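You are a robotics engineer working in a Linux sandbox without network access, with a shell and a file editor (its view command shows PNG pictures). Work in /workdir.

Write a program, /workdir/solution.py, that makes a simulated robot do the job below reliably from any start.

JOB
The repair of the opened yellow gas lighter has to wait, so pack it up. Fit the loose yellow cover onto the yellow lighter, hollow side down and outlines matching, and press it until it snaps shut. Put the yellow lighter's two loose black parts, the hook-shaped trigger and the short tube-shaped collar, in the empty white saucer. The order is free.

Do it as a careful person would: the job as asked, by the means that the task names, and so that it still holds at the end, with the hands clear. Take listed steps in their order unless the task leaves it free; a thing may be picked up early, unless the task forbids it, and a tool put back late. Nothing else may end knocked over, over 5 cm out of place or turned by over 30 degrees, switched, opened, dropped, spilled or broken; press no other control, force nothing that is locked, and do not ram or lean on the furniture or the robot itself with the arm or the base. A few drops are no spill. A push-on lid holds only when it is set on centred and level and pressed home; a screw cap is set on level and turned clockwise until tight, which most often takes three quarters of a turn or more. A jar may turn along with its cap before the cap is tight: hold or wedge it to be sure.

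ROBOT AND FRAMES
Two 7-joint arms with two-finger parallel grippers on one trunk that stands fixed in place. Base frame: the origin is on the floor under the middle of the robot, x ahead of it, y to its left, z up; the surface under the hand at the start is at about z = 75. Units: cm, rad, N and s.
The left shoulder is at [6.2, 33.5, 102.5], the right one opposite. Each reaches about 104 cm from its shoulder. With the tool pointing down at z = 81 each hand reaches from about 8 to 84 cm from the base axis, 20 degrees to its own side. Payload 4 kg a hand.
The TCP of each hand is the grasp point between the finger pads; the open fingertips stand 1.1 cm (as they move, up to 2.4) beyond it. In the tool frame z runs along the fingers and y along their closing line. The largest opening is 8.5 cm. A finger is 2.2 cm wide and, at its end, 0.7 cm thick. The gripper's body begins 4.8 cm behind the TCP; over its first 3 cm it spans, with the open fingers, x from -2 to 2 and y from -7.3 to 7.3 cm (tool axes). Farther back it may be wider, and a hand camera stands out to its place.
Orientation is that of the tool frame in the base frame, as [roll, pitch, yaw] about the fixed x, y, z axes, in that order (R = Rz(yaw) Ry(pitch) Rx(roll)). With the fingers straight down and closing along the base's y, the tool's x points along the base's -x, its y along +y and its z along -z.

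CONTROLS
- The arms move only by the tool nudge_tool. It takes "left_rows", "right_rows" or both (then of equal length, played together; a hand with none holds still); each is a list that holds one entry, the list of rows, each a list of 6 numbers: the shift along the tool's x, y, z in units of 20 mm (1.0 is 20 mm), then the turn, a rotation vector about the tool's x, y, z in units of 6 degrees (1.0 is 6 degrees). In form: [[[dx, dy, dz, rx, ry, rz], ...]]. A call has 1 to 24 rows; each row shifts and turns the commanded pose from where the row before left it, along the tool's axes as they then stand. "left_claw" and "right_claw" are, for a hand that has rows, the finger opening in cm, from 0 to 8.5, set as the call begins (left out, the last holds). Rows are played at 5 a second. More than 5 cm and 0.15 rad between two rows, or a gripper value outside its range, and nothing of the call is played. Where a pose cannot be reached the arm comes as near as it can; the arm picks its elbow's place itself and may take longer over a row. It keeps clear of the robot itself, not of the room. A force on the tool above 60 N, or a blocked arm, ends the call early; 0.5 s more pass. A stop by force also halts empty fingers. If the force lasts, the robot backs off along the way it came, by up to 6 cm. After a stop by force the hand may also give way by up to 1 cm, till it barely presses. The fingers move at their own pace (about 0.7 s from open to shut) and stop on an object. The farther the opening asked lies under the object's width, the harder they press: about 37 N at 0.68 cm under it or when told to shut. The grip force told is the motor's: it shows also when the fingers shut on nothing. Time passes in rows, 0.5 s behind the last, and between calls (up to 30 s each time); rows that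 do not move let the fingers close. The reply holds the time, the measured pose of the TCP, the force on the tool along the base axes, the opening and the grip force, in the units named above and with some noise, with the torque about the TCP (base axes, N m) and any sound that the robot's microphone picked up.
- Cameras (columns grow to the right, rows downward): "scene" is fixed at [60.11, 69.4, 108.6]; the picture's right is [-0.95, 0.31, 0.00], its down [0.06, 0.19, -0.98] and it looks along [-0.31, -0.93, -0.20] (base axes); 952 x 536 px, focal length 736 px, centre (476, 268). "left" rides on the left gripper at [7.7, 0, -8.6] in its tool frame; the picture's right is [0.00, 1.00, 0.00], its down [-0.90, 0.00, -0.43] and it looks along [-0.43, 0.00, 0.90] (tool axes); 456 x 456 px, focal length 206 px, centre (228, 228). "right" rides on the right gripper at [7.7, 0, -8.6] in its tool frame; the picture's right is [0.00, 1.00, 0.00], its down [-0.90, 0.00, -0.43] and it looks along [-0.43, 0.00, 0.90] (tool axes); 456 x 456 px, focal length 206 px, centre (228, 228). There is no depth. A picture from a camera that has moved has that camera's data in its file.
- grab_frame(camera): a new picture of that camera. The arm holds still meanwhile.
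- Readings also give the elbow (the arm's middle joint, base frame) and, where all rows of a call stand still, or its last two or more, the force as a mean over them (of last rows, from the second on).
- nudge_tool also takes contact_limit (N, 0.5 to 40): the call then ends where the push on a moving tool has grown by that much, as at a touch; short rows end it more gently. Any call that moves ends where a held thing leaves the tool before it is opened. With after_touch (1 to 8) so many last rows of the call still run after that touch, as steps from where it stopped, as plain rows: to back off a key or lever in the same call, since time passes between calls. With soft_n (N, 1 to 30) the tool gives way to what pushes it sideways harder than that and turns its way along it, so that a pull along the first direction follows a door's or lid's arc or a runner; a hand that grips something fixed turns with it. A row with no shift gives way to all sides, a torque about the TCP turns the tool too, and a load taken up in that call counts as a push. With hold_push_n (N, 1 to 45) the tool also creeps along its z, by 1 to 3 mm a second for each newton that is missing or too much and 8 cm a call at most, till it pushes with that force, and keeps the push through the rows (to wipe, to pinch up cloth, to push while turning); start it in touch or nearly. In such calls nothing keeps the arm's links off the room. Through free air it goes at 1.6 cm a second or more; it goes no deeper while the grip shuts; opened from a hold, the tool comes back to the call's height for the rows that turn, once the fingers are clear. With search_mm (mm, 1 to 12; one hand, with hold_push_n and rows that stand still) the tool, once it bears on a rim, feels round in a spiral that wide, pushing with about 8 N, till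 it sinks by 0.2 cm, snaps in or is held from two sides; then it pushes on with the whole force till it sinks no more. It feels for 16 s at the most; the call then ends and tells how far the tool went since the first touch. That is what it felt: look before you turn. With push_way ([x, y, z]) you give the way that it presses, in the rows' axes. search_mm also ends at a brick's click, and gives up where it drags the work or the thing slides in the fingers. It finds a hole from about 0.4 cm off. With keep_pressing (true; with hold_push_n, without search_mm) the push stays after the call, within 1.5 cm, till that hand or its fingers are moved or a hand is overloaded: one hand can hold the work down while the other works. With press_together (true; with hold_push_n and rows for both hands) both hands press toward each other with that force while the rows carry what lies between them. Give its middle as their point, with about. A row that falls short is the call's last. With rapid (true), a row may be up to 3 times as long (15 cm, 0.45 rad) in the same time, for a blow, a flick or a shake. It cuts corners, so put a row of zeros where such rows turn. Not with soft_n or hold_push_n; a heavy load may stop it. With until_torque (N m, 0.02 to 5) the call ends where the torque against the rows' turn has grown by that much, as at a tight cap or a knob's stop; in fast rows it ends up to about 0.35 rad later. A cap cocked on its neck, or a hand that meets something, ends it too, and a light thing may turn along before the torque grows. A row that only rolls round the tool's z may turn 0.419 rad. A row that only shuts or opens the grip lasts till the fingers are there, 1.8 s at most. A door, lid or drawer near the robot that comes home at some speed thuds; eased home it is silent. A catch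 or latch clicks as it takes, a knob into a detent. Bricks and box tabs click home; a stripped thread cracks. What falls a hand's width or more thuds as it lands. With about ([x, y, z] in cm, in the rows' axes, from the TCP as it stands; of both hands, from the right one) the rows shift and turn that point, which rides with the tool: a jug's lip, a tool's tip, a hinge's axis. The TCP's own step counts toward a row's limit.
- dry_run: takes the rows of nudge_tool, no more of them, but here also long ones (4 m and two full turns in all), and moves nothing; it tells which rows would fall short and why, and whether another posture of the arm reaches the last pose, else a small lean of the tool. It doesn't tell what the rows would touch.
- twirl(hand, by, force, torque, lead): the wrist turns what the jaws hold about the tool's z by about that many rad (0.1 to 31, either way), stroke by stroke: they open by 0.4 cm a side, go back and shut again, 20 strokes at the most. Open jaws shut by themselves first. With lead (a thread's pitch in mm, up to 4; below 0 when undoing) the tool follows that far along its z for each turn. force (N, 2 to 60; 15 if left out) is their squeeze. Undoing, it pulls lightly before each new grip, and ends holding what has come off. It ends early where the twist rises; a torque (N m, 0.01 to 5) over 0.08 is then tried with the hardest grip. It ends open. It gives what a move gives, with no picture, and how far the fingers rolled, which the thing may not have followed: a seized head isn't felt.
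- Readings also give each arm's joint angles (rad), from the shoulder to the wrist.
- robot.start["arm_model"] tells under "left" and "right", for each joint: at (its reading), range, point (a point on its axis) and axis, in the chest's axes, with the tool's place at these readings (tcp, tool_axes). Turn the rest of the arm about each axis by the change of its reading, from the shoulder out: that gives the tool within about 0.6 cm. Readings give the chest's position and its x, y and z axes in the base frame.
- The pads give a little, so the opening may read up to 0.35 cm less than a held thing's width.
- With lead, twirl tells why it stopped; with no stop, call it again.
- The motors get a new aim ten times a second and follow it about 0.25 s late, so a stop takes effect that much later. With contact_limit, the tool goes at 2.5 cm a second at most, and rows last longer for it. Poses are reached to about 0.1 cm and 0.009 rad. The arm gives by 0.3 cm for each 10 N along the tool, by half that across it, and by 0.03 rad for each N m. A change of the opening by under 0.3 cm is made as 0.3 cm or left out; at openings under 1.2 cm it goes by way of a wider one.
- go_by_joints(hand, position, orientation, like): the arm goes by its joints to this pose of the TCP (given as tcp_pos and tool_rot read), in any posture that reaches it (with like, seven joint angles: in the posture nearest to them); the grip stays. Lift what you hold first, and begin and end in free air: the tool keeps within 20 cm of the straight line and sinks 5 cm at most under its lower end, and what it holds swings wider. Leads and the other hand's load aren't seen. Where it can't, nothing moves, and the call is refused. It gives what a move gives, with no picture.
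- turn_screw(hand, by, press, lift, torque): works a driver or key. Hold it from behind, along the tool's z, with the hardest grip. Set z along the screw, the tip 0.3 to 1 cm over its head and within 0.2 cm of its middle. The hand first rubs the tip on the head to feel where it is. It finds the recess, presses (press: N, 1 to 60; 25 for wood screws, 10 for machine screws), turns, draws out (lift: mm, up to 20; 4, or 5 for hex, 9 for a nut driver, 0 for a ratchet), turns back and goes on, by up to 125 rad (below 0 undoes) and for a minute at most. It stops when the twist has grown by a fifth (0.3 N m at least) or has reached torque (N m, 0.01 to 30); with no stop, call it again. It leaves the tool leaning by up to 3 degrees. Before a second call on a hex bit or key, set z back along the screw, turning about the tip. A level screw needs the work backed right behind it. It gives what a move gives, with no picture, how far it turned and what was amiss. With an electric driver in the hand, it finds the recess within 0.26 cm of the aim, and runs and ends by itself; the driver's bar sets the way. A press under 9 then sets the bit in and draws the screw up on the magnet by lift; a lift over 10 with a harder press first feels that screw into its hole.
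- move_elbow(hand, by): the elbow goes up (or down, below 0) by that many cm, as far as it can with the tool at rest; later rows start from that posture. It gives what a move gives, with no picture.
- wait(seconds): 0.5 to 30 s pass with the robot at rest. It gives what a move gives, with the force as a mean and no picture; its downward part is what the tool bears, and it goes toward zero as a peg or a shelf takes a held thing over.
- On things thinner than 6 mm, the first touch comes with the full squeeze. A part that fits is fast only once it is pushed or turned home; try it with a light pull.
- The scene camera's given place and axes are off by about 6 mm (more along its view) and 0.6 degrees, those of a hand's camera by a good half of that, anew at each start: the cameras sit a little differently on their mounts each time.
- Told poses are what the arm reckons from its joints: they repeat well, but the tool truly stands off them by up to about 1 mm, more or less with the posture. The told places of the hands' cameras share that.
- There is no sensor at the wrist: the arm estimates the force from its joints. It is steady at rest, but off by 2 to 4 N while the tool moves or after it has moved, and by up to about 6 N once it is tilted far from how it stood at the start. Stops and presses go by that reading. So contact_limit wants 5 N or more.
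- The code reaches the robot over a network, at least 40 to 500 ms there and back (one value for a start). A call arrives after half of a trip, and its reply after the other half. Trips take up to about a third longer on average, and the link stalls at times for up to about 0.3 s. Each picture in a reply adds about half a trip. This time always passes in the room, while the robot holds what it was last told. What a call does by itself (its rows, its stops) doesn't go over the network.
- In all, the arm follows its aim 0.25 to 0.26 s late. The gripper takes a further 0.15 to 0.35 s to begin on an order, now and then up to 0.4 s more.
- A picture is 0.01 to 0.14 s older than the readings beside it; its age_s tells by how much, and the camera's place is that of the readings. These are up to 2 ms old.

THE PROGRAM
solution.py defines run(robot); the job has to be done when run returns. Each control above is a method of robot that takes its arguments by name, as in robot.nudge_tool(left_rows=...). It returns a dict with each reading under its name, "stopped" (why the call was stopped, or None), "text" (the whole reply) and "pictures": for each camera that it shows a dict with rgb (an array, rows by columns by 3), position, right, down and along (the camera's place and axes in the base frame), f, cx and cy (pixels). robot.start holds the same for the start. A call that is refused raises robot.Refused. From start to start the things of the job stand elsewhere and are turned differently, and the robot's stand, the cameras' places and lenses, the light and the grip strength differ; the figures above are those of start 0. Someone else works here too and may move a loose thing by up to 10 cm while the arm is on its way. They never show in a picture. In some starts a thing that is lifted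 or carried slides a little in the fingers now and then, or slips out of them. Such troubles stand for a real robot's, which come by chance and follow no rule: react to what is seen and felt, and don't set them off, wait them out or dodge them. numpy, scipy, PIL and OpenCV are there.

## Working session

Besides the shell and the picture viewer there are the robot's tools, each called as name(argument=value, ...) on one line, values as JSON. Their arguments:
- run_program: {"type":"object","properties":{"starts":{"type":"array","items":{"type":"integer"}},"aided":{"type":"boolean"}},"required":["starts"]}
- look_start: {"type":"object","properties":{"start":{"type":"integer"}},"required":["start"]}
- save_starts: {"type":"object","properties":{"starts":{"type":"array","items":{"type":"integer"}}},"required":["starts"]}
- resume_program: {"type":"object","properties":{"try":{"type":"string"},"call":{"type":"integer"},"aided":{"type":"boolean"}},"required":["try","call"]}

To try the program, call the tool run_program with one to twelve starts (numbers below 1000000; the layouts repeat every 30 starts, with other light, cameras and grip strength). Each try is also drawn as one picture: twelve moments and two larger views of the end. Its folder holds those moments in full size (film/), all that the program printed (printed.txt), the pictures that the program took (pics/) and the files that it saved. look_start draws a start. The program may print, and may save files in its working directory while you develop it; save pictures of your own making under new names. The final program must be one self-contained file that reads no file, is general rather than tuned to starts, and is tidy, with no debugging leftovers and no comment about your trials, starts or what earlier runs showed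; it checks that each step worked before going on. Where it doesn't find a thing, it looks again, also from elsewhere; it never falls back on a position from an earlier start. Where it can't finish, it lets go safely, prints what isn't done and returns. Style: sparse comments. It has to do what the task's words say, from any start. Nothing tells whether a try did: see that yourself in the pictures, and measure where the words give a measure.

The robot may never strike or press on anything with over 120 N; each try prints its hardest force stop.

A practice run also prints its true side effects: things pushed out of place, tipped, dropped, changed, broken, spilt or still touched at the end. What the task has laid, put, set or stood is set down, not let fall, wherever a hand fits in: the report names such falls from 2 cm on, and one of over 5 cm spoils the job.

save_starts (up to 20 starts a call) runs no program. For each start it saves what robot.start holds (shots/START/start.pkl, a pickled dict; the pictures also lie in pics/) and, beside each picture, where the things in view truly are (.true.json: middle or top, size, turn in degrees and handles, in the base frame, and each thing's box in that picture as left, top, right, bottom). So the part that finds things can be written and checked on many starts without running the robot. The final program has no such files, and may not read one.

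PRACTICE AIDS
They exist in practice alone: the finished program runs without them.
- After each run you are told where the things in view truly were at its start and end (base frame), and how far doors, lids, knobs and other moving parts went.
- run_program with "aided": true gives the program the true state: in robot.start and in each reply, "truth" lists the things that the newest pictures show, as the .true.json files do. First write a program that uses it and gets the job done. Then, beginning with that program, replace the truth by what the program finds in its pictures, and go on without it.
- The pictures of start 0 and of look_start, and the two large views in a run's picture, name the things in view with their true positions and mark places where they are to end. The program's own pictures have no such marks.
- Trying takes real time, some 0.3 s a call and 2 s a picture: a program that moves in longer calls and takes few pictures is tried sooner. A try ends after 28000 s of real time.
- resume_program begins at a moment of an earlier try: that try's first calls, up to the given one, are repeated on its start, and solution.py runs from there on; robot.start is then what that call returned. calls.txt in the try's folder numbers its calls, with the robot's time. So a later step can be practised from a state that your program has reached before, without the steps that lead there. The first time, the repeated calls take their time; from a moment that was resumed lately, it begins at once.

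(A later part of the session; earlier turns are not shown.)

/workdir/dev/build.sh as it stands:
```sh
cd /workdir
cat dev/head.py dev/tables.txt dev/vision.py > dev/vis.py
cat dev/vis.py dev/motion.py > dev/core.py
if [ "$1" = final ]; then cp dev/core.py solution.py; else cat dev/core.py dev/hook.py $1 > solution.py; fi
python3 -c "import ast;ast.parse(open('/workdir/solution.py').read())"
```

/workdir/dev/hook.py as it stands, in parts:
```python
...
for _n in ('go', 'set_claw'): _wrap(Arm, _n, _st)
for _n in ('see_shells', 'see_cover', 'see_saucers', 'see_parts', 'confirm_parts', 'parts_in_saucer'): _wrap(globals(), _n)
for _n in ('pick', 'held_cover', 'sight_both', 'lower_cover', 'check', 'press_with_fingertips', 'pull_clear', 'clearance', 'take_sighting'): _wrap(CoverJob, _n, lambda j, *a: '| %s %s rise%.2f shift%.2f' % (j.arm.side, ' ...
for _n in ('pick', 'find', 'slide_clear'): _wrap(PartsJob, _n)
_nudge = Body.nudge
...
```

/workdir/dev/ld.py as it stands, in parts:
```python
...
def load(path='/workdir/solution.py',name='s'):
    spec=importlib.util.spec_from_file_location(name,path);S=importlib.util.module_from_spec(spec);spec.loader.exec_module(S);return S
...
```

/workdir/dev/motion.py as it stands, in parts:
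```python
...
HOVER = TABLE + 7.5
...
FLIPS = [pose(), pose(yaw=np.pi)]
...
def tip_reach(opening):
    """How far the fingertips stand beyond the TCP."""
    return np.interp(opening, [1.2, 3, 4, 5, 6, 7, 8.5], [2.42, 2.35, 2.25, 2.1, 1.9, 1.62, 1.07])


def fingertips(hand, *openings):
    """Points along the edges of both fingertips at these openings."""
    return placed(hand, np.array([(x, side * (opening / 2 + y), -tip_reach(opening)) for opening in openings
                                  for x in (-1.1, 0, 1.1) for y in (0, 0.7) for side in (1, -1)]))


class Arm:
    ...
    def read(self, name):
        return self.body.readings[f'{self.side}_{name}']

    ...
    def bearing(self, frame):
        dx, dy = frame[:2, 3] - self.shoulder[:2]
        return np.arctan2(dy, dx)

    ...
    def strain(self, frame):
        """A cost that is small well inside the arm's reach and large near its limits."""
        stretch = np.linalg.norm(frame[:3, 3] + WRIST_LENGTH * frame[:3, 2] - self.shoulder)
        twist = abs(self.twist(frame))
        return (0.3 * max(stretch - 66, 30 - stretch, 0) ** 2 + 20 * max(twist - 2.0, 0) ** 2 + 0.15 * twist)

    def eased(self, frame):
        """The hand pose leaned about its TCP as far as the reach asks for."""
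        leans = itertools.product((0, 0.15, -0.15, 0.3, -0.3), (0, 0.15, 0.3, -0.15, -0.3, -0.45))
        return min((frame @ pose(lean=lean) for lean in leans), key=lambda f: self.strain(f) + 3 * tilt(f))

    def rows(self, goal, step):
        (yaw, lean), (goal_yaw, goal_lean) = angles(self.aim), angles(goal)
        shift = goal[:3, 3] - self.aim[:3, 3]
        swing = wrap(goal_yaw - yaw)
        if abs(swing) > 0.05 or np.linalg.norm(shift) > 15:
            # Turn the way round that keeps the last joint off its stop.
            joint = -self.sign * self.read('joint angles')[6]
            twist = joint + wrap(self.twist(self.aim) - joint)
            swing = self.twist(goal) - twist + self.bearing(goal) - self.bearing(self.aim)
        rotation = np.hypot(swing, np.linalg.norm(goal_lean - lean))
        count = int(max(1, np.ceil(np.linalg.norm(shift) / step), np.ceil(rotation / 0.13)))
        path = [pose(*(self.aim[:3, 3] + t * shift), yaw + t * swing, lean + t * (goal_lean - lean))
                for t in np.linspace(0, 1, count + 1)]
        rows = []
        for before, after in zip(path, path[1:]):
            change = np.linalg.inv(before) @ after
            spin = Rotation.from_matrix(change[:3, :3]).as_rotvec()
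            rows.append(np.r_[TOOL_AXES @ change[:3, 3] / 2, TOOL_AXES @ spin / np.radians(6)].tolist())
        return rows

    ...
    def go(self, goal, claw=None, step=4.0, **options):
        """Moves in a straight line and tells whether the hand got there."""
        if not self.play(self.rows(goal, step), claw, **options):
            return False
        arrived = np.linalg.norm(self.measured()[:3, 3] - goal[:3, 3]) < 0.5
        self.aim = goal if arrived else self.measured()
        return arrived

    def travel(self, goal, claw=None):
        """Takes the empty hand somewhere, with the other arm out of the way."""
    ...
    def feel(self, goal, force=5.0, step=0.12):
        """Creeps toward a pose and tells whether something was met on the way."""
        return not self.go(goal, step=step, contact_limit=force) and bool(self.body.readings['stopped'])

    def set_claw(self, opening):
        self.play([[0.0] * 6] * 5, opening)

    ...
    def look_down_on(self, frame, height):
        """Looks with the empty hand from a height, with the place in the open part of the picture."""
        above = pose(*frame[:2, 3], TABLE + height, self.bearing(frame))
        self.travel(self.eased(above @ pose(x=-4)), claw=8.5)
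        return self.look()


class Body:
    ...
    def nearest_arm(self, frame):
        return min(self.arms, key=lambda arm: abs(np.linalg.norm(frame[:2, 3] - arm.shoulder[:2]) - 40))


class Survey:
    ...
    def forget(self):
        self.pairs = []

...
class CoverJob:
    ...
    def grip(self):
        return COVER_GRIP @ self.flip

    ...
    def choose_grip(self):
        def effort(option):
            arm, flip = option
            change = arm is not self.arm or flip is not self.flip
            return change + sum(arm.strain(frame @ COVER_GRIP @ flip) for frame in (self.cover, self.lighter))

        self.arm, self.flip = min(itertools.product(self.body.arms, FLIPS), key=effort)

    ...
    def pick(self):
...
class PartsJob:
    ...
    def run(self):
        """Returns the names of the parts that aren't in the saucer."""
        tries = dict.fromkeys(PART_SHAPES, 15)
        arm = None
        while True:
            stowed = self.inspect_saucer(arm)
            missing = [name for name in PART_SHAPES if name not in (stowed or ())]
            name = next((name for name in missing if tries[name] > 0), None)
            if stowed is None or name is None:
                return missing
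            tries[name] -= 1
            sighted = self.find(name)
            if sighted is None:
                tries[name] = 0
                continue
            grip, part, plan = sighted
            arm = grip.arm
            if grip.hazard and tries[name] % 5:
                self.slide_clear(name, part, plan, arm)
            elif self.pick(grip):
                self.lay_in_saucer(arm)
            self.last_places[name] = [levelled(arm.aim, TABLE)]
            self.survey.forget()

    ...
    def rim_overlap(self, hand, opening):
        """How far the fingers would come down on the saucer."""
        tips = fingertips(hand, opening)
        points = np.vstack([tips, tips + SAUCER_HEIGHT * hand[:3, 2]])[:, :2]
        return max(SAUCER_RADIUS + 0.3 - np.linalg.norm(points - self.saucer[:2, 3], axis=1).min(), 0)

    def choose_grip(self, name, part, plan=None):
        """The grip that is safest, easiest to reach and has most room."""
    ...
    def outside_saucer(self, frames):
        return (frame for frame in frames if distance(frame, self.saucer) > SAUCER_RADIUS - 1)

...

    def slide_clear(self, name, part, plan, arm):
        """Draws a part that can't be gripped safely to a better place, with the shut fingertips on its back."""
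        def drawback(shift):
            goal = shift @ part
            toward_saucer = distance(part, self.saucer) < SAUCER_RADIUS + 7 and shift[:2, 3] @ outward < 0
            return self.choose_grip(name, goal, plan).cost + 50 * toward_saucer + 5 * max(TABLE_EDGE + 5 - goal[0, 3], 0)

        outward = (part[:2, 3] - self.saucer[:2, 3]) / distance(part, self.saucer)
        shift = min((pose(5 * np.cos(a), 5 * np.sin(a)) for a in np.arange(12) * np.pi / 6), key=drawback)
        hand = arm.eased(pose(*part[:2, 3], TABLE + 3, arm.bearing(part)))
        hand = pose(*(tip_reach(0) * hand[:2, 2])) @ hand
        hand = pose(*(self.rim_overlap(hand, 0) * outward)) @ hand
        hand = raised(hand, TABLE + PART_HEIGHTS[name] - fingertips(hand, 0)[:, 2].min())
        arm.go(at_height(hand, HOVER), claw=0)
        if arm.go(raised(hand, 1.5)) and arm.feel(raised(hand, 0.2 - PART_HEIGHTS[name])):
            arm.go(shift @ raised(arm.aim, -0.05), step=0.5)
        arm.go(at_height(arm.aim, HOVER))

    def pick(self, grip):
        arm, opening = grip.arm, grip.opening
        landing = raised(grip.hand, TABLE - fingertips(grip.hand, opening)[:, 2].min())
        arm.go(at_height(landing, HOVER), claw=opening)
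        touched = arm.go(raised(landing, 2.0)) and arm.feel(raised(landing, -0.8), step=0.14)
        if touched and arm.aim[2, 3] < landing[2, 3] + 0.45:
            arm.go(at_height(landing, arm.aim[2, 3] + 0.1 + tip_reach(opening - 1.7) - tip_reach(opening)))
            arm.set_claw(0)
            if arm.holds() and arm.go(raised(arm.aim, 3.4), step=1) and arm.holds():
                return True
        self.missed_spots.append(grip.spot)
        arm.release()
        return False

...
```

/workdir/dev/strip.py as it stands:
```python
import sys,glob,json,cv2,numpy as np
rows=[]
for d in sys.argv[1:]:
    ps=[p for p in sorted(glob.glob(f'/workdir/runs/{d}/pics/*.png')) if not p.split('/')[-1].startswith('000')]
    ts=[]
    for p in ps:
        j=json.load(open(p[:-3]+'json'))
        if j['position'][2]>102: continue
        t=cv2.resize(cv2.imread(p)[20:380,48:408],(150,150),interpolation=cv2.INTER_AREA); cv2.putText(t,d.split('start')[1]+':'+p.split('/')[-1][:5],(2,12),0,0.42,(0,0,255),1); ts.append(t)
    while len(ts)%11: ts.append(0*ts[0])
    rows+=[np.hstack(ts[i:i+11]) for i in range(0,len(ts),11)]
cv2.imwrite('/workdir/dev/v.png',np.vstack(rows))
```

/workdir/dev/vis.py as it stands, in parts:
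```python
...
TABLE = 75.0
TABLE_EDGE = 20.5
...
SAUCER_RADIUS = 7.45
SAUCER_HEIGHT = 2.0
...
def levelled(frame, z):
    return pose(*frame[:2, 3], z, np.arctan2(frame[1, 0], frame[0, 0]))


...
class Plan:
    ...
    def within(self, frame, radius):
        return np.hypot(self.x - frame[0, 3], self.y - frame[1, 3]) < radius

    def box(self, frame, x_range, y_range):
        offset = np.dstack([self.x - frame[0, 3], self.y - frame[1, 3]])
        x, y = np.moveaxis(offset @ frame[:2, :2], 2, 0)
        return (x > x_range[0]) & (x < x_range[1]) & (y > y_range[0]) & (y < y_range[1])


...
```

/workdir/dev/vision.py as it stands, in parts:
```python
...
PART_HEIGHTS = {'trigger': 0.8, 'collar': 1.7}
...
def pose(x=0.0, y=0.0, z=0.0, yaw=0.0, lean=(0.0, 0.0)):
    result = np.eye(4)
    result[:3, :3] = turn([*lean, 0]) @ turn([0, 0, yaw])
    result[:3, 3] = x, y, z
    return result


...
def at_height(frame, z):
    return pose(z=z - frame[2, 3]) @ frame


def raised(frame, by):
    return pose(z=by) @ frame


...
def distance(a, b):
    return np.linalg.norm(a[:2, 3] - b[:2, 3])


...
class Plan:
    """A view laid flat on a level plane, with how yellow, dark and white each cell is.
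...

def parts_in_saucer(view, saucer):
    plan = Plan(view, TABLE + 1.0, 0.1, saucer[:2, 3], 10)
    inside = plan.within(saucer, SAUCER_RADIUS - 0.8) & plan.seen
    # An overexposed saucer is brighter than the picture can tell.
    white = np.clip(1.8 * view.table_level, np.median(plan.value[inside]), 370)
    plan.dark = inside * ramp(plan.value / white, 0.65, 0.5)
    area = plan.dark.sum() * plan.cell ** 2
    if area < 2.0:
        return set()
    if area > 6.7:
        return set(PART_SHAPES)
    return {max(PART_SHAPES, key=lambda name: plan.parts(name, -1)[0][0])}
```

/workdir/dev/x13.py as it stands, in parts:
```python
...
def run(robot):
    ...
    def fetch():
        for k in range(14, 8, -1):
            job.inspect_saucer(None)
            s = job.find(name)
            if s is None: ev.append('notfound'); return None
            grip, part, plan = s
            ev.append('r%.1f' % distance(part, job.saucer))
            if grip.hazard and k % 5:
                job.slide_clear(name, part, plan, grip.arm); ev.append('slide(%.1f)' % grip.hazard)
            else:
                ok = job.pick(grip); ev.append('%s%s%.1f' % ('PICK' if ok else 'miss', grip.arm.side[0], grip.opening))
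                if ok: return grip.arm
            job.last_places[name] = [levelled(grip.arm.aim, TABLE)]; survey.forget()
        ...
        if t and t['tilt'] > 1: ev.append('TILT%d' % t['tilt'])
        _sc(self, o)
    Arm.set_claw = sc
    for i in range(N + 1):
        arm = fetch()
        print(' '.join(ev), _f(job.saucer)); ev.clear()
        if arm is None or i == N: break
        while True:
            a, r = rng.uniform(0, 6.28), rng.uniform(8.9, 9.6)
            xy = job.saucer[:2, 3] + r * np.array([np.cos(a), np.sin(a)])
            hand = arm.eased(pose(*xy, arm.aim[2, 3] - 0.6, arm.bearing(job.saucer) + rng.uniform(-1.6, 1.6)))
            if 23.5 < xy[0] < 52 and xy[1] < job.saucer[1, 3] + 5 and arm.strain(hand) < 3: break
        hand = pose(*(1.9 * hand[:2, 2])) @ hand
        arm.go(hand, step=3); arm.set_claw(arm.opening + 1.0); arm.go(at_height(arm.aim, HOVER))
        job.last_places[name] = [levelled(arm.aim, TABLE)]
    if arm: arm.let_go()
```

```bash
cd /workdir && cp dev/final_v5.py solution.py; sed 's/ J\[.*E\[[^]]*\]//; s/lig\[.*//' runs/067_start1/trace.txt | grep -B7 -m2 '^slide_clear' | cut -c1-230; sed 's/ J\[.*E\[[^]]*\]//; s/lig\[.*//' runs/067_start4/trace.txt | grep -B7 -m1 '^slide_clear' | cut -c1-230; python3 dev/strip.py 067_start1
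```

```text
confirm_parts (#16 trigger [ 44.82 -42.6 ])  -> ((<44.62 -42.30 75.40 y150.0 l0.0,0.0>) #) 
find ( trigger)  -> ((5.38 5.28 right <44.62 -42.30 77.40 y-30.0 l0.0,0.0> 4.60 <44.62 -42.30 75.50 y150.0 l0.0,0.0>) <44.62 -42.30 75.40 y150.0 l0.0,0.0> #) 
go (right <44.62 -42.30 82.50 y-12.9 l0.0,0.0>) {'claw': '0'} -> True t108 z82.42 o0.00 g28 F[-1.2, 1.2, -0.1]   
go (right <44.62 -42.30 79.72 y-12.9 l0.0,0.0>)  -> True t109 z79.71 o0.00 g28 F[-1.0, 0.2, 0.3]   
go (right <44.62 -42.30 77.62 y-12.9 l0.0,0.0>) {'step': '0.12', 'contact_limit': '5.00'} -> False t113 z78.16 o0.00 g28 F[-0.9, 1.6, 2.5] the force on the tool changed by  
go (right <42.10 -46.61 78.11 y-12.8 l-0.2,-0.1>) {'step': '0.50'} -> True t116 z78.07 o0.00 g28 F[-1.5, 1.4, -1.0]   
go (right <42.10 -46.61 82.50 y-12.8 l-0.2,-0.1>)  -> True t117 z82.42 o0.00 g27 F[-2.5, 2.4, -0.3]   
slide_clear ( trigger <44.62 -42.30 75.40 y150.0 l0.0,0.0> # right)  -> None 
--
confirm_parts (#22 trigger [ 28.76 -37.15])  -> ((<28.76 -36.75 75.40 y138.0 l0.0,0.0>) #) 
find ( trigger)  -> ((11.46 10.37 right <28.99 -36.95 77.39 y-42.0 l11.5,12.8> 4.60 <28.76 -36.75 75.50 y138.0 l0.0,0.0>) <28.76 -36.75 75.40 y138.0 l0.0,0.0> #) 
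go (right <29.47 -36.85 82.50 y-8.2 l2.5,17.0>) {'claw': '0'} -> True t150 z82.49 o0.00 g27 F[-1.8, 0.6, 0.8]   
go (right <29.47 -36.85 79.94 y-8.2 l2.5,17.0>)  -> True t151 z79.93 o0.00 g26 F[-1.2, 0.7, 1.9]   
go (right <29.47 -36.85 77.84 y-8.2 l2.5,17.0>) {'step': '0.12', 'contact_limit': '5.00'} -> False t155 z78.39 o0.00 g25 F[-1.3, 0.2, 3.5] the force on the tool changed by  
go (right <29.33 -41.77 78.34 y-8.0 l2.3,16.8>) {'step': '0.50'} -> True t158 z78.32 o0.00 g26 F[-0.5, 3.0, 0.8]   
go (right <29.33 -41.77 82.50 y-8.0 l2.3,16.8>)  -> True t159 z82.42 o0.00 g26 F[-0.2, 0.7, 0.2]   
slide_clear ( trigger <28.76 -36.75 75.40 y138.0 l0.0,0.0> # right)  -> None 
confirm_parts (#24 trigger [ 36.11 -53.2 ])  -> ((<35.91 -53.10 75.40 y60.0 l0.0,0.0>) #) 
find ( trigger)  -> ((40.19 38.02 right <34.77 -53.07 77.40 y-30.0 l0.0,0.0> 3.10 <34.77 -53.07 75.50 y150.0 l0.0,0.0>) <35.91 -53.10 75.40 y60.0 l0.0,0.0> #) 
go (right <36.22 -53.57 82.50 y-33.4 l0.0,0.0>) {'claw': '0'} -> True t204 z82.43 o0.00 g23 F[-0.9, -0.7, 0.3]   
go (right <36.22 -53.57 79.72 y-33.4 l0.0,0.0>)  -> True t205 z79.69 o0.00 g30 F[0.0, -1.2, -0.2]   
go (right <36.22 -53.57 77.62 y-33.4 l0.0,0.0>) {'step': '0.12', 'contact_limit': '5.00'} -> False t209 z78.17 o0.00 g31 F[-1.0, -0.3, 2.5] the force on the tool changed by  
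go (right <33.57 -57.93 78.12 y-33.1 l-0.3,-0.6>) {'step': '0.50'} -> True t212 z78.12 o0.00 g30 F[-0.4, 1.3, 0.8]   
go (right <33.57 -57.93 82.50 y-33.1 l-0.3,-0.6>)  -> True t213 z82.55 o0.00 g30 F[-0.3, -1.0, -0.6]   
slide_clear ( trigger <35.91 -53.10 75.40 y60.0 l0.0,0.0> # right)  -> None 
```

View /workdir/dev/v.png

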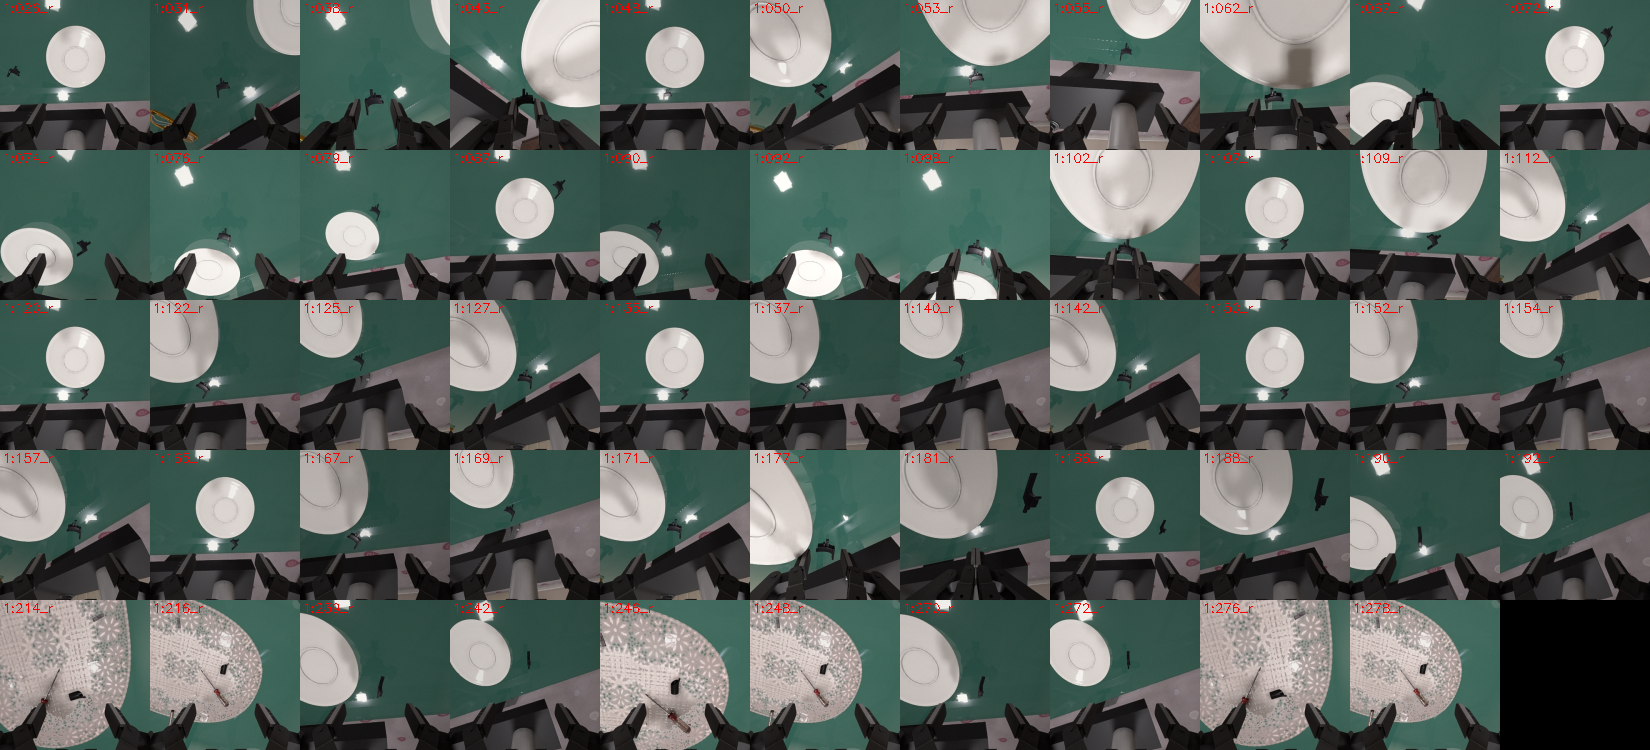

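```bash
cd /workdir && sed 's/ J\[.*E\[[^]]*\]//; s/lig\[.*//' runs/067_start4/trace.txt | grep -E '^(find|pick|go|set_claw)' | awk '/^find/{n++} n==4' | cut -c1-250 | head -12; python3 - <<'E'
import cv2,glob,json,numpy as np
ims=[]
for p in sorted(glob.glob('/workdir/runs/067_start4/pics/*_right.png')):
    j=json.load(open(p[:-3]+'json'))
    if j['position'][2]<87.5:
        im=cv2.imread(p); cv2.putText(im,p.split('/')[-1][:3],(5,20),0,0.7,(0,0,255),2); ims.append(cv2.resize(im,(380,380)))
ims=ims[:8]
while len(ims)%4: ims.append(0*ims[0])
cv2.imwrite('/workdir/dev/v.png',np.vstack([np.hstack(ims[i:i+4]) for i in range(0,len(ims),4)]))
E
```

```text
find ( trigger)  -> ((0.13 0 right <33.21 -57.27 77.40 y0.0 l0.0,0.0> 4.60 <33.21 -57.27 75.50 y0.0 l0.0,0.0>) <33.21 -57.27 75.40 y0.0 l0.0,0.0> #) 
go (right <33.21 -57.27 82.50 y0.0 l0.0,0.0>) {'claw': '4.60'} -> True t151 z82.49 o4.61 g0 F[-2.1, -0.7, 0.6]   
go (right <33.21 -57.27 79.16 y0.0 l0.0,0.0>)  -> True t152 z79.16 o4.61 g0 F[-0.5, -0.9, 1.1]   
go (right <33.21 -57.27 76.36 y0.0 l0.0,0.0>) {'step': '0.14', 'contact_limit': '5.00'} -> False t156 z77.18 o4.61 g0 F[-0.5, -1.9, 2.8] the force on the tool changed by  
go (right <33.21 -57.27 77.47 y0.0 l0.0,0.0>)  -> True t157 z77.48 o4.61 g0 F[0.0, -1.7, 1.9]   
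set_claw (right 0)  -> None t160 z77.44 o2.75 g39 F[0.0, -1.0, 0.5]   
go (right <33.21 -57.27 80.87 y0.0 l0.0,0.0>) {'step': '1'} -> True t161 z80.84 o2.75 g39 F[-0.5, 0.1, -0.8]   
pick ( (0.13 0 right <33.21 -57.27 77.40 y0.0 l0.0,0.0> 4.60 <33.21 -57.27 75.50 y0.0 l0.0,0.0>))  -> True 
go (right <36.58 -53.92 80.27 y-20.8 l0.0,0.0>) {'step': '3'} -> True t162 z80.28 o2.75 g39 F[-1.2, -0.5, 0.0]   
set_claw (right 3.75)  -> None t165 z80.29 o3.71 g0 F[-1.1, -0.5, 0.1]   
go (right <36.58 -53.92 82.50 y-20.8 l0.0,0.0>)  -> True t166 z82.54 o3.71 g0 F[0.4, -1.0, -1.3]   
go (right <27.89 -44.48 91.00 y-26.9 l0.0,0.0> 8.50)  -> True t168 z90.97 o8.51 g0 F[-0.9, -1.4, 0.0]   
```

View /workdir/dev/v.png

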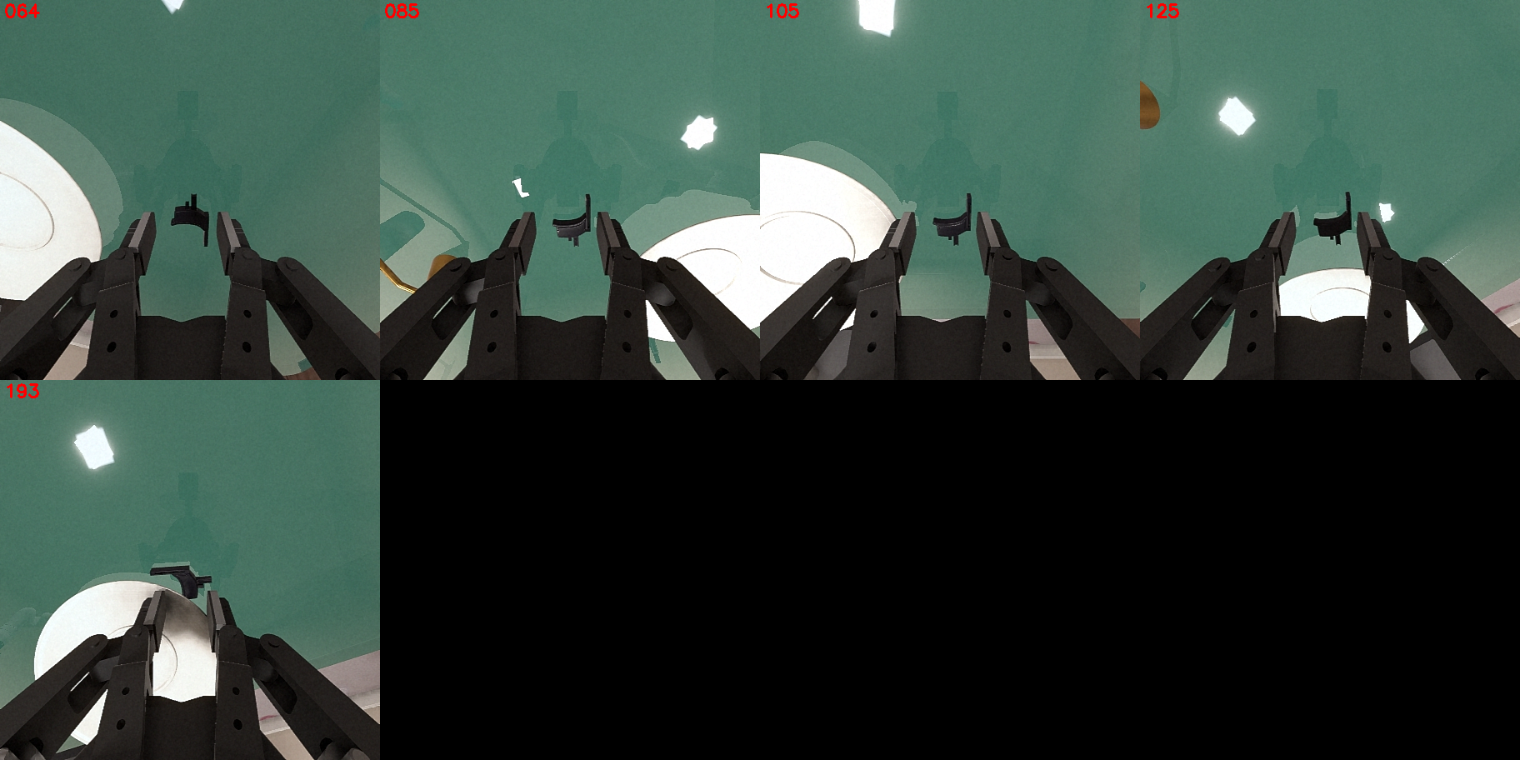

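```bash
cd /workdir && python3 - <<'E'
p='/workdir/dev/motion.py'
s=open(p).read()
def rep(a,b):
    global s
    assert s.count(a)==1,(s.count(a),a)
    s=s.replace(a,b)
rep('''        """How far the fingers would come down on the saucer."""
        tips = fingertips(hand, opening)
        points = np.vstack([tips, tips + SAUCER_HEIGHT * hand[:3, 2]])[:, :2]
''','''        """How far the fingers, which thicken toward the hand, would come down on the saucer."""
        upper = fingertips(hand @ pose(z=SAUCER_HEIGHT), opening, opening + 1.5)
        points = np.vstack([fingertips(hand, opening), upper])[:, :2]
''')
rep('''            if sighted is None:
                tries[name] = 0
                continue
''','''            if sighted is None:
                tries[name] = tries[name] - 4 if self.tip_over(name) else 0
                continue
''')
a=s.index("    def slide_clear(self, name, part, plan, arm):")
b=s.index("    def pick(self, grip):")
s=s[:a]+'''    def outward(self, frame):
        return (frame[:2, 3] - self.saucer[:2, 3]) / distance(frame, self.saucer)

    def tip_over(self, name):
        """Sweeps flat what stands where a part was lost, since on its edge or end it isn't recognised."""
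        swept = False
        for place in self.last_places[name]:
            arm = self.body.nearest_arm(place)
            for guess in self.outside_saucer(see_dark_spots(arm.look_down_on(place, 20), place, 15)[:3]):
                for spot in see_dark_spots(arm.look_down_on(guess, 16), guess, 2)[:1]:
                    way = spot[:2, 1] * np.copysign(1, spot[:2, 1] @ (self.outward(spot) + (1, 0)))
                    hand = arm.pointing_at(spot, TABLE + SAUCER_HEIGHT + 0.25)
                    start = pose(*(-2.8 * way)) @ hand
                    if arm.go(at_height(start, HOVER), claw=0) and not arm.feel(start, step=0.4):
                        arm.feel(pose(*(1.2 * way)) @ hand, step=0.4)
                    swept = True
        self.survey.forget()
        return swept

    def slide_clear(self, name, part, plan, arm):
        """Draws a part that can't be gripped safely to a better place, with the shut fingertips on its back."""
        def drawback(shift):
            goal = shift @ part
            inward = distance(part, self.saucer) < SAUCER_RADIUS + 7 and shift[:2, 3] @ self.outward(part) < 0
            return self.choose_grip(name, goal, plan).cost + 50 * inward + 5 * max(TABLE_EDGE + 5 - goal[0, 3], 0)

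        shift = min((pose(5 * np.cos(a), 5 * np.sin(a)) for a in np.arange(12) * np.pi / 6), key=drawback)
        hand = arm.pointing_at(part, TABLE + PART_HEIGHTS[name])
        hand = pose(*(self.rim_overlap(hand, 0) * self.outward(part))) @ hand
        arm.go(at_height(hand, HOVER), claw=0)
        if arm.go(raised(hand, 1.5)) and arm.feel(raised(hand, 0.2 - PART_HEIGHTS[name])):
            arm.go(raised(arm.aim, -0.2))
            arm.go(shift @ arm.aim, step=0.5)
        arm.go(at_height(arm.aim, HOVER))

'''+s[b:]
rep('''    def rows(self, goal, step):
''','''    def pointing_at(self, frame, z):
        """A pose of the shut hand with its tips at a height over a place."""
        hand = self.eased(pose(*frame[:2, 3], z + tip_reach(0), self.bearing(frame)))
        return pose(*(tip_reach(0) * hand[:2, 2]), z - fingertips(hand, 0)[:, 2].min()) @ hand

    def rows(self, goal, step):
''')
open(p,'w').write(s)
p='/workdir/dev/vision.py'
s=open(p).read()
open('/workdir/dev/vision_v5.py','w').write(s)
rep('''def parts_in_saucer(view, saucer):
''','''def see_dark_spots(view, place, reach):
    """Dark things of about a part's size near a place, the nearest first, with x along their length."""
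    plan = Plan(view, TABLE + 1.2, 0.1, place[:2, 3], reach + 5)
    count, blobs = cv2.connectedComponents(((plan.dark > 0.7) & plan.seen).astype(np.uint8))
    spots = []
    for index in range(1, count):
        points = np.c_[plan.x[blobs == index], plan.y[blobs == index]]
        if 1.3 < len(points) * plan.cell ** 2 < 8.5 and np.ptp(points, axis=0).max() < 6.5:
            dx, dy = np.linalg.eigh(np.cov(points.T))[1][:, 1]
            spots.append(pose(*points.mean(0), TABLE, np.arctan2(dy, dx)))
    return sorted((spot for spot in spots if distance(spot, place) < reach), key=lambda spot: distance(spot, place))


def parts_in_saucer(view, saucer):
''')
open(p,'w').write(s)
p='/workdir/dev/x13.py'
s=open(p).read()
rep("            if s is None: ev.append('notfound'); return None\n","            if s is None:\n                ev.append('notfound')\n                if job.tip_over(name): ev.append('tipped'); continue\n                return None\n")
open(p,'w').write(s)
E
sed -i "s/for _n in ('pick', 'find', 'slide_clear')/for _n in ('pick', 'find', 'slide_clear', 'tip_over')/; s/'confirm_parts', 'parts_in_saucer')/'confirm_parts', 'parts_in_saucer', 'see_dark_spots')/" dev/hook.py
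echo "NAME='trigger'; N=7" > dev/x13a.py; cat dev/x13.py >> dev/x13a.py; sh dev/build.sh dev/x13a.py
```

```text
(no output)
```

run_program(starts=[1,4,5], aided=true)

```text
start 1: the program ran to its end; ended at 318 s after 186 calls; force stops 0; side effects: none; picture: runs/068_start1/film.png
truly, at the start (base frame, cm): gas lighter middle [43.1, 0.5, 75.7], turned 0.0 degrees; lighter trigger middle [36.4, -16.8, 75.4], turned 41.0 degrees; parts saucer middle [39.4, -34.7, 76.0], turned 80.0 degrees; lighter collar middle [74.0, -11.6, 75.9], turned -174.0 degrees; yellow lighter gas lever middle [36.6, 0.1, 76.1], slid to -0.0 (shut 0.0, open 0.4); yellow lighter igniter button middle [37.7, 1.1, 75.9], slid to -0.0 (shut 0.0, open 0.4); ignition wire middle [40.5, 0.8, 76.1]; yellow lighter flame lever middle [35.7, -1.2, 75.9], turned to 0.0 degrees (shut -14.0, open 14.0); gas hose middle [39.8, 0.5, 75.6]; lighter cover middle [42.5, 13.7, 75.5], turned -90.0 degrees; small screwdriver middle [67.5, -10.7, 75.8], turned 51.0 degrees; nozzle insulator middle [63.7, -5.5, 75.4], turned -62.0 degrees; can cap middle [80.0, -53.0, 91.1], turned 110.0 degrees; lace mat middle [70.0, 0.0, 75.0], its own corners [[57.6, 17.3, 75.0], [57.6, -17.4, 75.0], [82.4, -17.4, 75.0], [82.4, 17.3, 75.0]], 100% lying open
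truly, at the end (base frame, cm): gas lighter middle [43.1, 0.5, 75.7], turned 0.0 degrees; lighter trigger middle [38.9, -38.9, 76.5], turned 135.0 degrees; parts saucer middle [39.4, -34.7, 76.0], turned 80.0 degrees; lighter collar middle [74.0, -11.6, 75.9], turned -174.0 degrees; pliers middle [59.8, 46.2, 75.8], turned -22.0 degrees; candle snuffer middle [58.6, -61.7, 76.6], turned -78.0 degrees; tweezers middle [60.5, 37.6, 75.4], turned -8.0 degrees; tweezer arm middle [60.0, 38.1, 75.4], turned to -0.0 degrees (shut 0.0, open 4.0); yellow lighter flame lever middle [35.7, -1.2, 75.9], turned to 0.0 degrees (shut -14.0, open 14.0); yellow lighter gas lever middle [36.6, 0.1, 76.1], slid to -0.0 (shut 0.0, open 0.4); gas hose middle [39.8, 0.5, 75.6]; ignition wire middle [40.5, 0.8, 76.1]; yellow lighter igniter button middle [37.7, 1.1, 75.9], slid to -0.0 (shut 0.0, open 0.4); small screwdriver middle [67.5, -10.7, 75.8], turned 51.0 degrees; lighter cover middle [42.5, 13.7, 75.5], turned -90.0 degrees
truly, parts that move: yellow lighter gas lever slides from 0 (shut) to 4 (open) mm: -0 at the start, -0 to -0 on the way, -0 at the end; yellow lighter igniter button slides from 0 (shut) to 4 (open) mm: -0 at the start, -0 to -0 on the way, -0 at the end; yellow lighter flame lever turns from -14 (shut) to 14 (open) degrees: 0 at the start, 0 to 0 on the way, 0 at the end; tweezer arm turns from 0 (shut) to 4 (open) degrees: -0 at the start, -0 to -0 on the way, -0 at the end
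r18.3 PICKr4.6 <38.94 -34.85 77.00 y0.0 l0.0,0.0>
r10.8 missr4.6 r12.5 PICKr4.6 <38.94 -34.85 77.00 y0.0 l0.0,0.0>
r9.7 missr3.1 r9.8 missr3.1 r10.2 PICKr3.1 <39.09 -34.85 77.00 y0.0 l0.0,0.0>
notfound <38.94 -34.85 77.00 y0.0 l0.0,0.0>

start 4: the program ran to its end; ended at 304 s after 157 calls; force stops 1, the hardest at 60 N; side effects: none; picture: runs/068_start4/film.png
truly, at the start (base frame, cm): gas lighter middle [38.1, 0.5, 75.7], turned 0.0 degrees; lighter trigger middle [28.1, -27.2, 75.4], turned 154.0 degrees; parts saucer middle [31.4, -46.0, 76.0], turned 32.0 degrees; lighter collar middle [69.0, -11.6, 75.9], turned -174.0 degrees; ignition wire middle [35.5, 0.8, 76.1]; gas hose middle [34.8, 0.5, 75.6]; yellow lighter gas lever middle [31.6, 0.1, 76.1], slid to -0.0 (shut 0.0, open 0.4); yellow lighter flame lever middle [30.7, -1.2, 75.9], turned to 0.0 degrees (shut -14.0, open 14.0); lighter cover middle [37.5, 13.7, 75.5], turned -90.0 degrees; nozzle insulator middle [58.7, -5.5, 75.4], turned -62.0 degrees; small screwdriver middle [62.5, -10.7, 75.8], turned 51.0 degrees; can cap middle [75.0, -53.0, 91.1], turned 110.0 degrees; lace mat middle [65.0, 0.0, 75.0], its own corners [[52.6, 17.3, 75.0], [52.6, -17.4, 75.0], [77.4, -17.4, 75.0], [77.4, 17.3, 75.0]], 100% lying open; spare screw middle [61.5, 16.4, 75.2], turned -133.0 degrees; candle snuffer middle [53.6, -61.7, 76.6], turned -78.0 degrees
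truly, at the end (base frame, cm): gas lighter middle [38.1, 0.5, 75.7], turned 0.0 degrees; lighter trigger middle [35.1, -52.9, 75.4], turned -29.0 degrees; parts saucer middle [32.1, -46.2, 76.0], turned 31.0 degrees; lighter collar middle [69.0, -11.6, 75.9], turned -174.0 degrees; candle snuffer middle [53.6, -61.7, 76.6], turned -78.0 degrees; sponge middle [63.0, -66.0, 76.6]; pliers middle [54.8, 46.2, 75.8], turned -22.0 degrees; tweezers middle [55.5, 37.6, 75.4], turned -8.0 degrees; tweezer arm middle [55.0, 38.1, 75.4], turned to -0.0 degrees (shut 0.0, open 4.0); butane can middle [75.0, -53.0, 82.8], turned 110.0 degrees; can cap middle [75.0, -53.0, 91.1], turned 110.0 degrees; lighter cover middle [37.5, 13.7, 75.5], turned -90.0 degrees
truly, parts that move: yellow lighter gas lever slides from 0 (shut) to 4 (open) mm: -0 at the start, -0 to -0 on the way, -0 at the end; yellow lighter flame lever turns from -14 (shut) to 14 (open) degrees: 0 at the start, 0 to 0 on the way, 0 at the end; tweezer arm turns from 0 (shut) to 4 (open) degrees: -0 at the start, -0 to -0 on the way, -0 at the end; yellow lighter igniter button slides from 0 (shut) to 4 (open) mm: -0 at the start, -0 to -0 on the way, -0 at the end
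r9.0 slide(30.7) r9.1 slide(28.3) r8.9 slide(31.4) r9.0 slide(27.0) r8.9 TILT18 PICKr4.6 <31.43 -45.68 77.00 y0.0 l0.0,0.0>
r7.6 slide(63.5) r7.8 slide(57.1) r7.9 slide(57.2) r8.1 FORCE slide(54.2) r7.9 TILT14 missr4.6 r7.4 slide(61.4) <32.18 -45.83 77.00 y0.0 l0.0,0.0>

start 5: the program ran to its end; ended at 691 s after 421 calls; force stops 0; side effects: none; picture: runs/068_start5/film.png
truly, at the start (base frame, cm): gas lighter middle [43.1, 5.5, 75.7], turned 0.0 degrees; lighter trigger middle [39.4, -7.7, 75.4], turned 110.0 degrees; parts saucer middle [40.0, -40.4, 76.0], turned 164.0 degrees; lighter collar middle [74.0, -6.6, 75.9], turned -174.0 degrees; lighter cover middle [42.5, 18.7, 75.5], turned -90.0 degrees; ignition wire middle [40.5, 5.8, 76.1]; gas hose middle [39.8, 5.5, 75.6]; yellow lighter igniter button middle [37.7, 6.1, 75.9], slid to -0.0 (shut 0.0, open 0.4); yellow lighter gas lever middle [36.6, 5.1, 76.1], slid to -0.0 (shut 0.0, open 0.4); yellow lighter flame lever middle [35.7, 3.8, 75.9], turned to 0.0 degrees (shut -14.0, open 14.0); tape roll middle [67.2, 29.5, 76.3], turned -70.0 degrees; lace mat middle [70.0, 5.0, 75.0], its own corners [[57.6, 22.3, 75.0], [57.6, -12.4, 75.0], [82.4, -12.4, 75.0], [82.4, 22.3, 75.0]], 100% lying open; small screwdriver middle [67.5, -5.7, 75.8], turned 51.0 degrees; tweezers middle [60.5, 42.6, 75.4], turned -8.0 degrees; tweezer arm middle [60.0, 43.1, 75.4], turned to -0.0 degrees (shut 0.0, open 4.0); spare slide catch middle [81.0, 7.4, 75.3], turned 16.0 degrees
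truly, at the end (base frame, cm): gas lighter middle [43.1, 5.5, 75.7], turned 0.0 degrees; lighter trigger middle [32.3, -47.5, 75.4], turned -177.0 degrees; parts saucer middle [40.2, -40.5, 76.0], turned 168.0 degrees; lighter collar middle [74.0, -6.6, 75.9], turned -174.0 degrees; candle snuffer middle [58.6, -56.7, 76.6], turned -78.0 degrees; pliers middle [59.8, 51.2, 75.8], turned -22.0 degrees; sponge middle [68.0, -61.0, 76.6]; lighter cover middle [42.5, 18.7, 75.5], turned -90.0 degrees
truly, parts that move: yellow lighter igniter button slides from 0 (shut) to 4 (open) mm: -0 at the start, -0 to -0 on the way, -0 at the end; yellow lighter gas lever slides from 0 (shut) to 4 (open) mm: -0 at the start, -0 to -0 on the way, -0 at the end; yellow lighter flame lever turns from -14 (shut) to 14 (open) degrees: 0 at the start, 0 to 0 on the way, 0 at the end; tweezer arm turns from 0 (shut) to 4 (open) degrees: -0 at the start, -0 to -0 on the way, -0 at the end
r32.7 PICKr4.6 <40.03 -40.82 77.00 y0.0 l0.0,0.0>
r10.9 PICKr3.1 <40.03 -40.82 77.00 y0.0 l0.0,0.0>
notfound tipped r9.1 slide(4.2) r10.8 PICKl4.6 <40.18 -40.82 77.00 y0.0 l0.0,0.0>
r9.9 slide(2.8) r8.9 slide(2.7) r8.9 slide(2.1) r8.8 slide(4.7) r8.9 PICKr3.1 <40.18 -40.82 77.00 y0.0 l0.0,0.0>
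r16.0 PICKr4.6 <40.18 -40.82 77.00 y0.0 l0.0,0.0>
r10.2 PICKr3.1 <40.18 -40.82 77.00 y0.0 l0.0,0.0>
r8.6 slide(24.4) r9.0 slide(20.5) r9.9 slide(10.9) r12.3 PICKr4.6 <40.18 -40.82 77.00 y0.0 l0.0,0.0>
r9.6 slide(13.8) r10.0 slide(8.9) r10.0 slide(7.4) r10.2 slide(10.2) r10.3 PICKr4.6 <40.18 -40.82 77.00 y0.0 l0.0,0.0>
```

```bash
cd /workdir && sed 's/ J\[.*E\[[^]]*\]//; s/lig\[.*//' runs/068_start1/trace.txt | grep -E '^(pick|set_claw \(right 0\))|left the tool' | cut -c1-190; python3 - <<'E'
p='/workdir/dev/motion.py'
s=open(p).read()
def rep(a,b):
    global s
    assert s.count(a)==1,(s.count(a),a)
    s=s.replace(a,b)
a=s.index("    def outward(self, frame):")
b=s.index("    def pick(self, grip):")
s=s[:a]+'''    def outward(self, frame):
        return (frame[:2, 3] - self.saucer[:2, 3]) / distance(frame, self.saucer)

    def tip_over(self, name):
        """Sweeps flat what stands where a part was lost, since on its edge or end it isn't recognised."""
        swept = False
        for place in self.last_places[name]:
            arm = self.body.nearest_arm(place)
            for guess in self.outside_saucer(see_dark_spots(arm.look_down_on(place, 20), place, 15)[:3]):
                for spot in see_dark_spots(arm.look_down_on(guess, 16), guess, 2)[:1]:
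                    way = spot[:2, 1] * np.copysign(1, spot[:2, 1] @ (self.outward(spot) + (1, 0)))
                    arm.sweep(arm.pointing_at(spot, TABLE + SAUCER_HEIGHT + 0.25), -2.8 * way, 1.2 * way)
                    swept = True
        self.survey.forget()
        return swept

    def push_clear(self, part, plan, arm):
        """Pushes a part that can't be gripped safely to a better place."""
        clutter = np.maximum(plan.yellow, plan.dark) * plan.seen * ~plan.within(part, 2.8)
        options = []
        for yaw in np.arange(24) * np.pi / 12:
            lane = pose(*part[:2, 3], TABLE + 2.4, yaw)
            way, goal = lane[:2, 1], lane @ pose(y=7)
            hand = arm.pointing_at(lane, TABLE + 0.2)
            aside = max(self.rim_overlap(pose(*(step * way)) @ hand, 0) for step in range(-4, 6))
            cost = (4 * aside + arm.strain(hand) + 30 * clutter[plan.box(lane, (-2, 2), (-5, 9))].mean()
                    + 0.2 * arm.strain(arm.pointing_at(goal, TABLE)) + 5 * max(TABLE_EDGE + 6 - goal[0, 3], 0)
                    - min(distance(goal, self.saucer), 14))
            options.append((cost, pose(*(aside * self.outward(part))) @ hand, way))
        _, hand, way = min(options, key=lambda option: option[0])
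        arm.sweep(hand, -4 * way, 5 * way)

'''+s[b:]
rep("                self.slide_clear(name, part, plan, arm)\n","                self.push_clear(part, plan, arm)\n")
rep('''        """A pose of the shut hand with its tips at a height over a place."""
        hand = self.eased(pose(*frame[:2, 3], z + tip_reach(0), self.bearing(frame)))
''','''        """A pose of the shut hand with its tips at a height over a frame and their backs toward its y."""
        hand = min((self.eased(levelled(frame, z + tip_reach(0)) @ flip) for flip in FLIPS), key=self.strain)
''')
rep('''    def set_claw(self, opening):
''','''    def sweep(self, hand, start, end):
        """Draws the shut fingers gently from one level offset of a pose to another."""
        first, last = (pose(*offset) @ hand for offset in (start, end))
        self.travel(at_height(first, HOVER), claw=0)
        if self.go(raised(first, 2.2)) and not self.feel(first, step=0.2):
            self.feel(last, force=8, step=0.4)
        self.go(at_height(self.aim, HOVER))

    def set_claw(self, opening):
''')
open(p,'w').write(s)
p='/workdir/dev/x13.py'
s=open(p).read()
rep("job.slide_clear(name, part, plan, grip.arm); ev.append('slide(%.1f)' % grip.hazard)","job.push_clear(part, plan, grip.arm); ev.append('push(%.1f)' % grip.hazard)")
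rep("rng.uniform(8.9, 9.6)","rng.uniform(9.1, 9.8)")
open(p,'w').write(s)
E
sed -i "s/'slide_clear'/'push_clear'/" dev/hook.py
echo "NAME='trigger'; N=7" > dev/x13a.py; cat dev/x13.py >> dev/x13a.py; sh dev/build.sh dev/x13a.py
```

```text
set_claw (right 0)  -> None t58 z77.47 o2.81 g35 F[-1.8, 0.9, 0.5]   
pick ( (0.19 0 right <36.09 -16.80 77.40 y-42.0 l0.0,0.0> 4.60 <36.09 -16.80 75.50 y138.0 l0.0,0.0>))  -> True 
set_claw (right 0)  -> None t102 z77.69 o2.76 g36 F[-0.6, 0.7, -0.5]   
pick ( (0.66 0 right <28.62 -34.05 77.39 y18.0 l-5.3,16.3> 4.60 <28.33 -34.15 75.50 y-162.0 l0.0,0.0>))  -> False 
set_claw (right 0)  -> None t123 z77.70 o2.81 g35 F[-1.6, 1.1, -0.4]   
pick ( (1.65 0 right <26.70 -35.23 77.39 y24.0 l-7.0,15.7> 4.60 <26.42 -35.35 75.50 y-156.0 l0.0,0.0>))  -> True 
set_claw (right 0)  -> None t146 z78.14 o0.00 g28 F[-1.3, 0.8, 9.6]   
pick ( (1.46 0 right <47.13 -42.06 77.40 y-66.0 l0.0,0.0> 3.10 <47.13 -42.06 75.50 y-66.0 l0.0,0.0>))  -> False 
set_claw (right 0)  -> None t165 z78.14 o0.00 g24 F[-2.9, -0.2, 8.9]   
pick ( (2.29 0 right <47.64 -41.75 77.40 y-66.0 l0.0,0.0> 3.10 <47.64 -41.75 75.50 y-66.0 l0.0,0.0>))  -> False 
set_claw (right 0)  -> None t186 z77.54 o1.24 g34 F[-1.2, 1.3, 1.7]   
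pick ( (3.13 0 right <47.61 -42.24 77.40 y-60.0 l0.0,0.0> 3.10 <47.61 -42.24 75.50 y-60.0 l0.0,0.0>))  -> True 
go (right <30.35 -35.82 80.33 y4.4 l-0.7,8.6>) {'step': '3'} -> False t189 z80.60 o0.00 g28 F[-0.9, 3.0, -1.2] the held thing left the tool; th  
```

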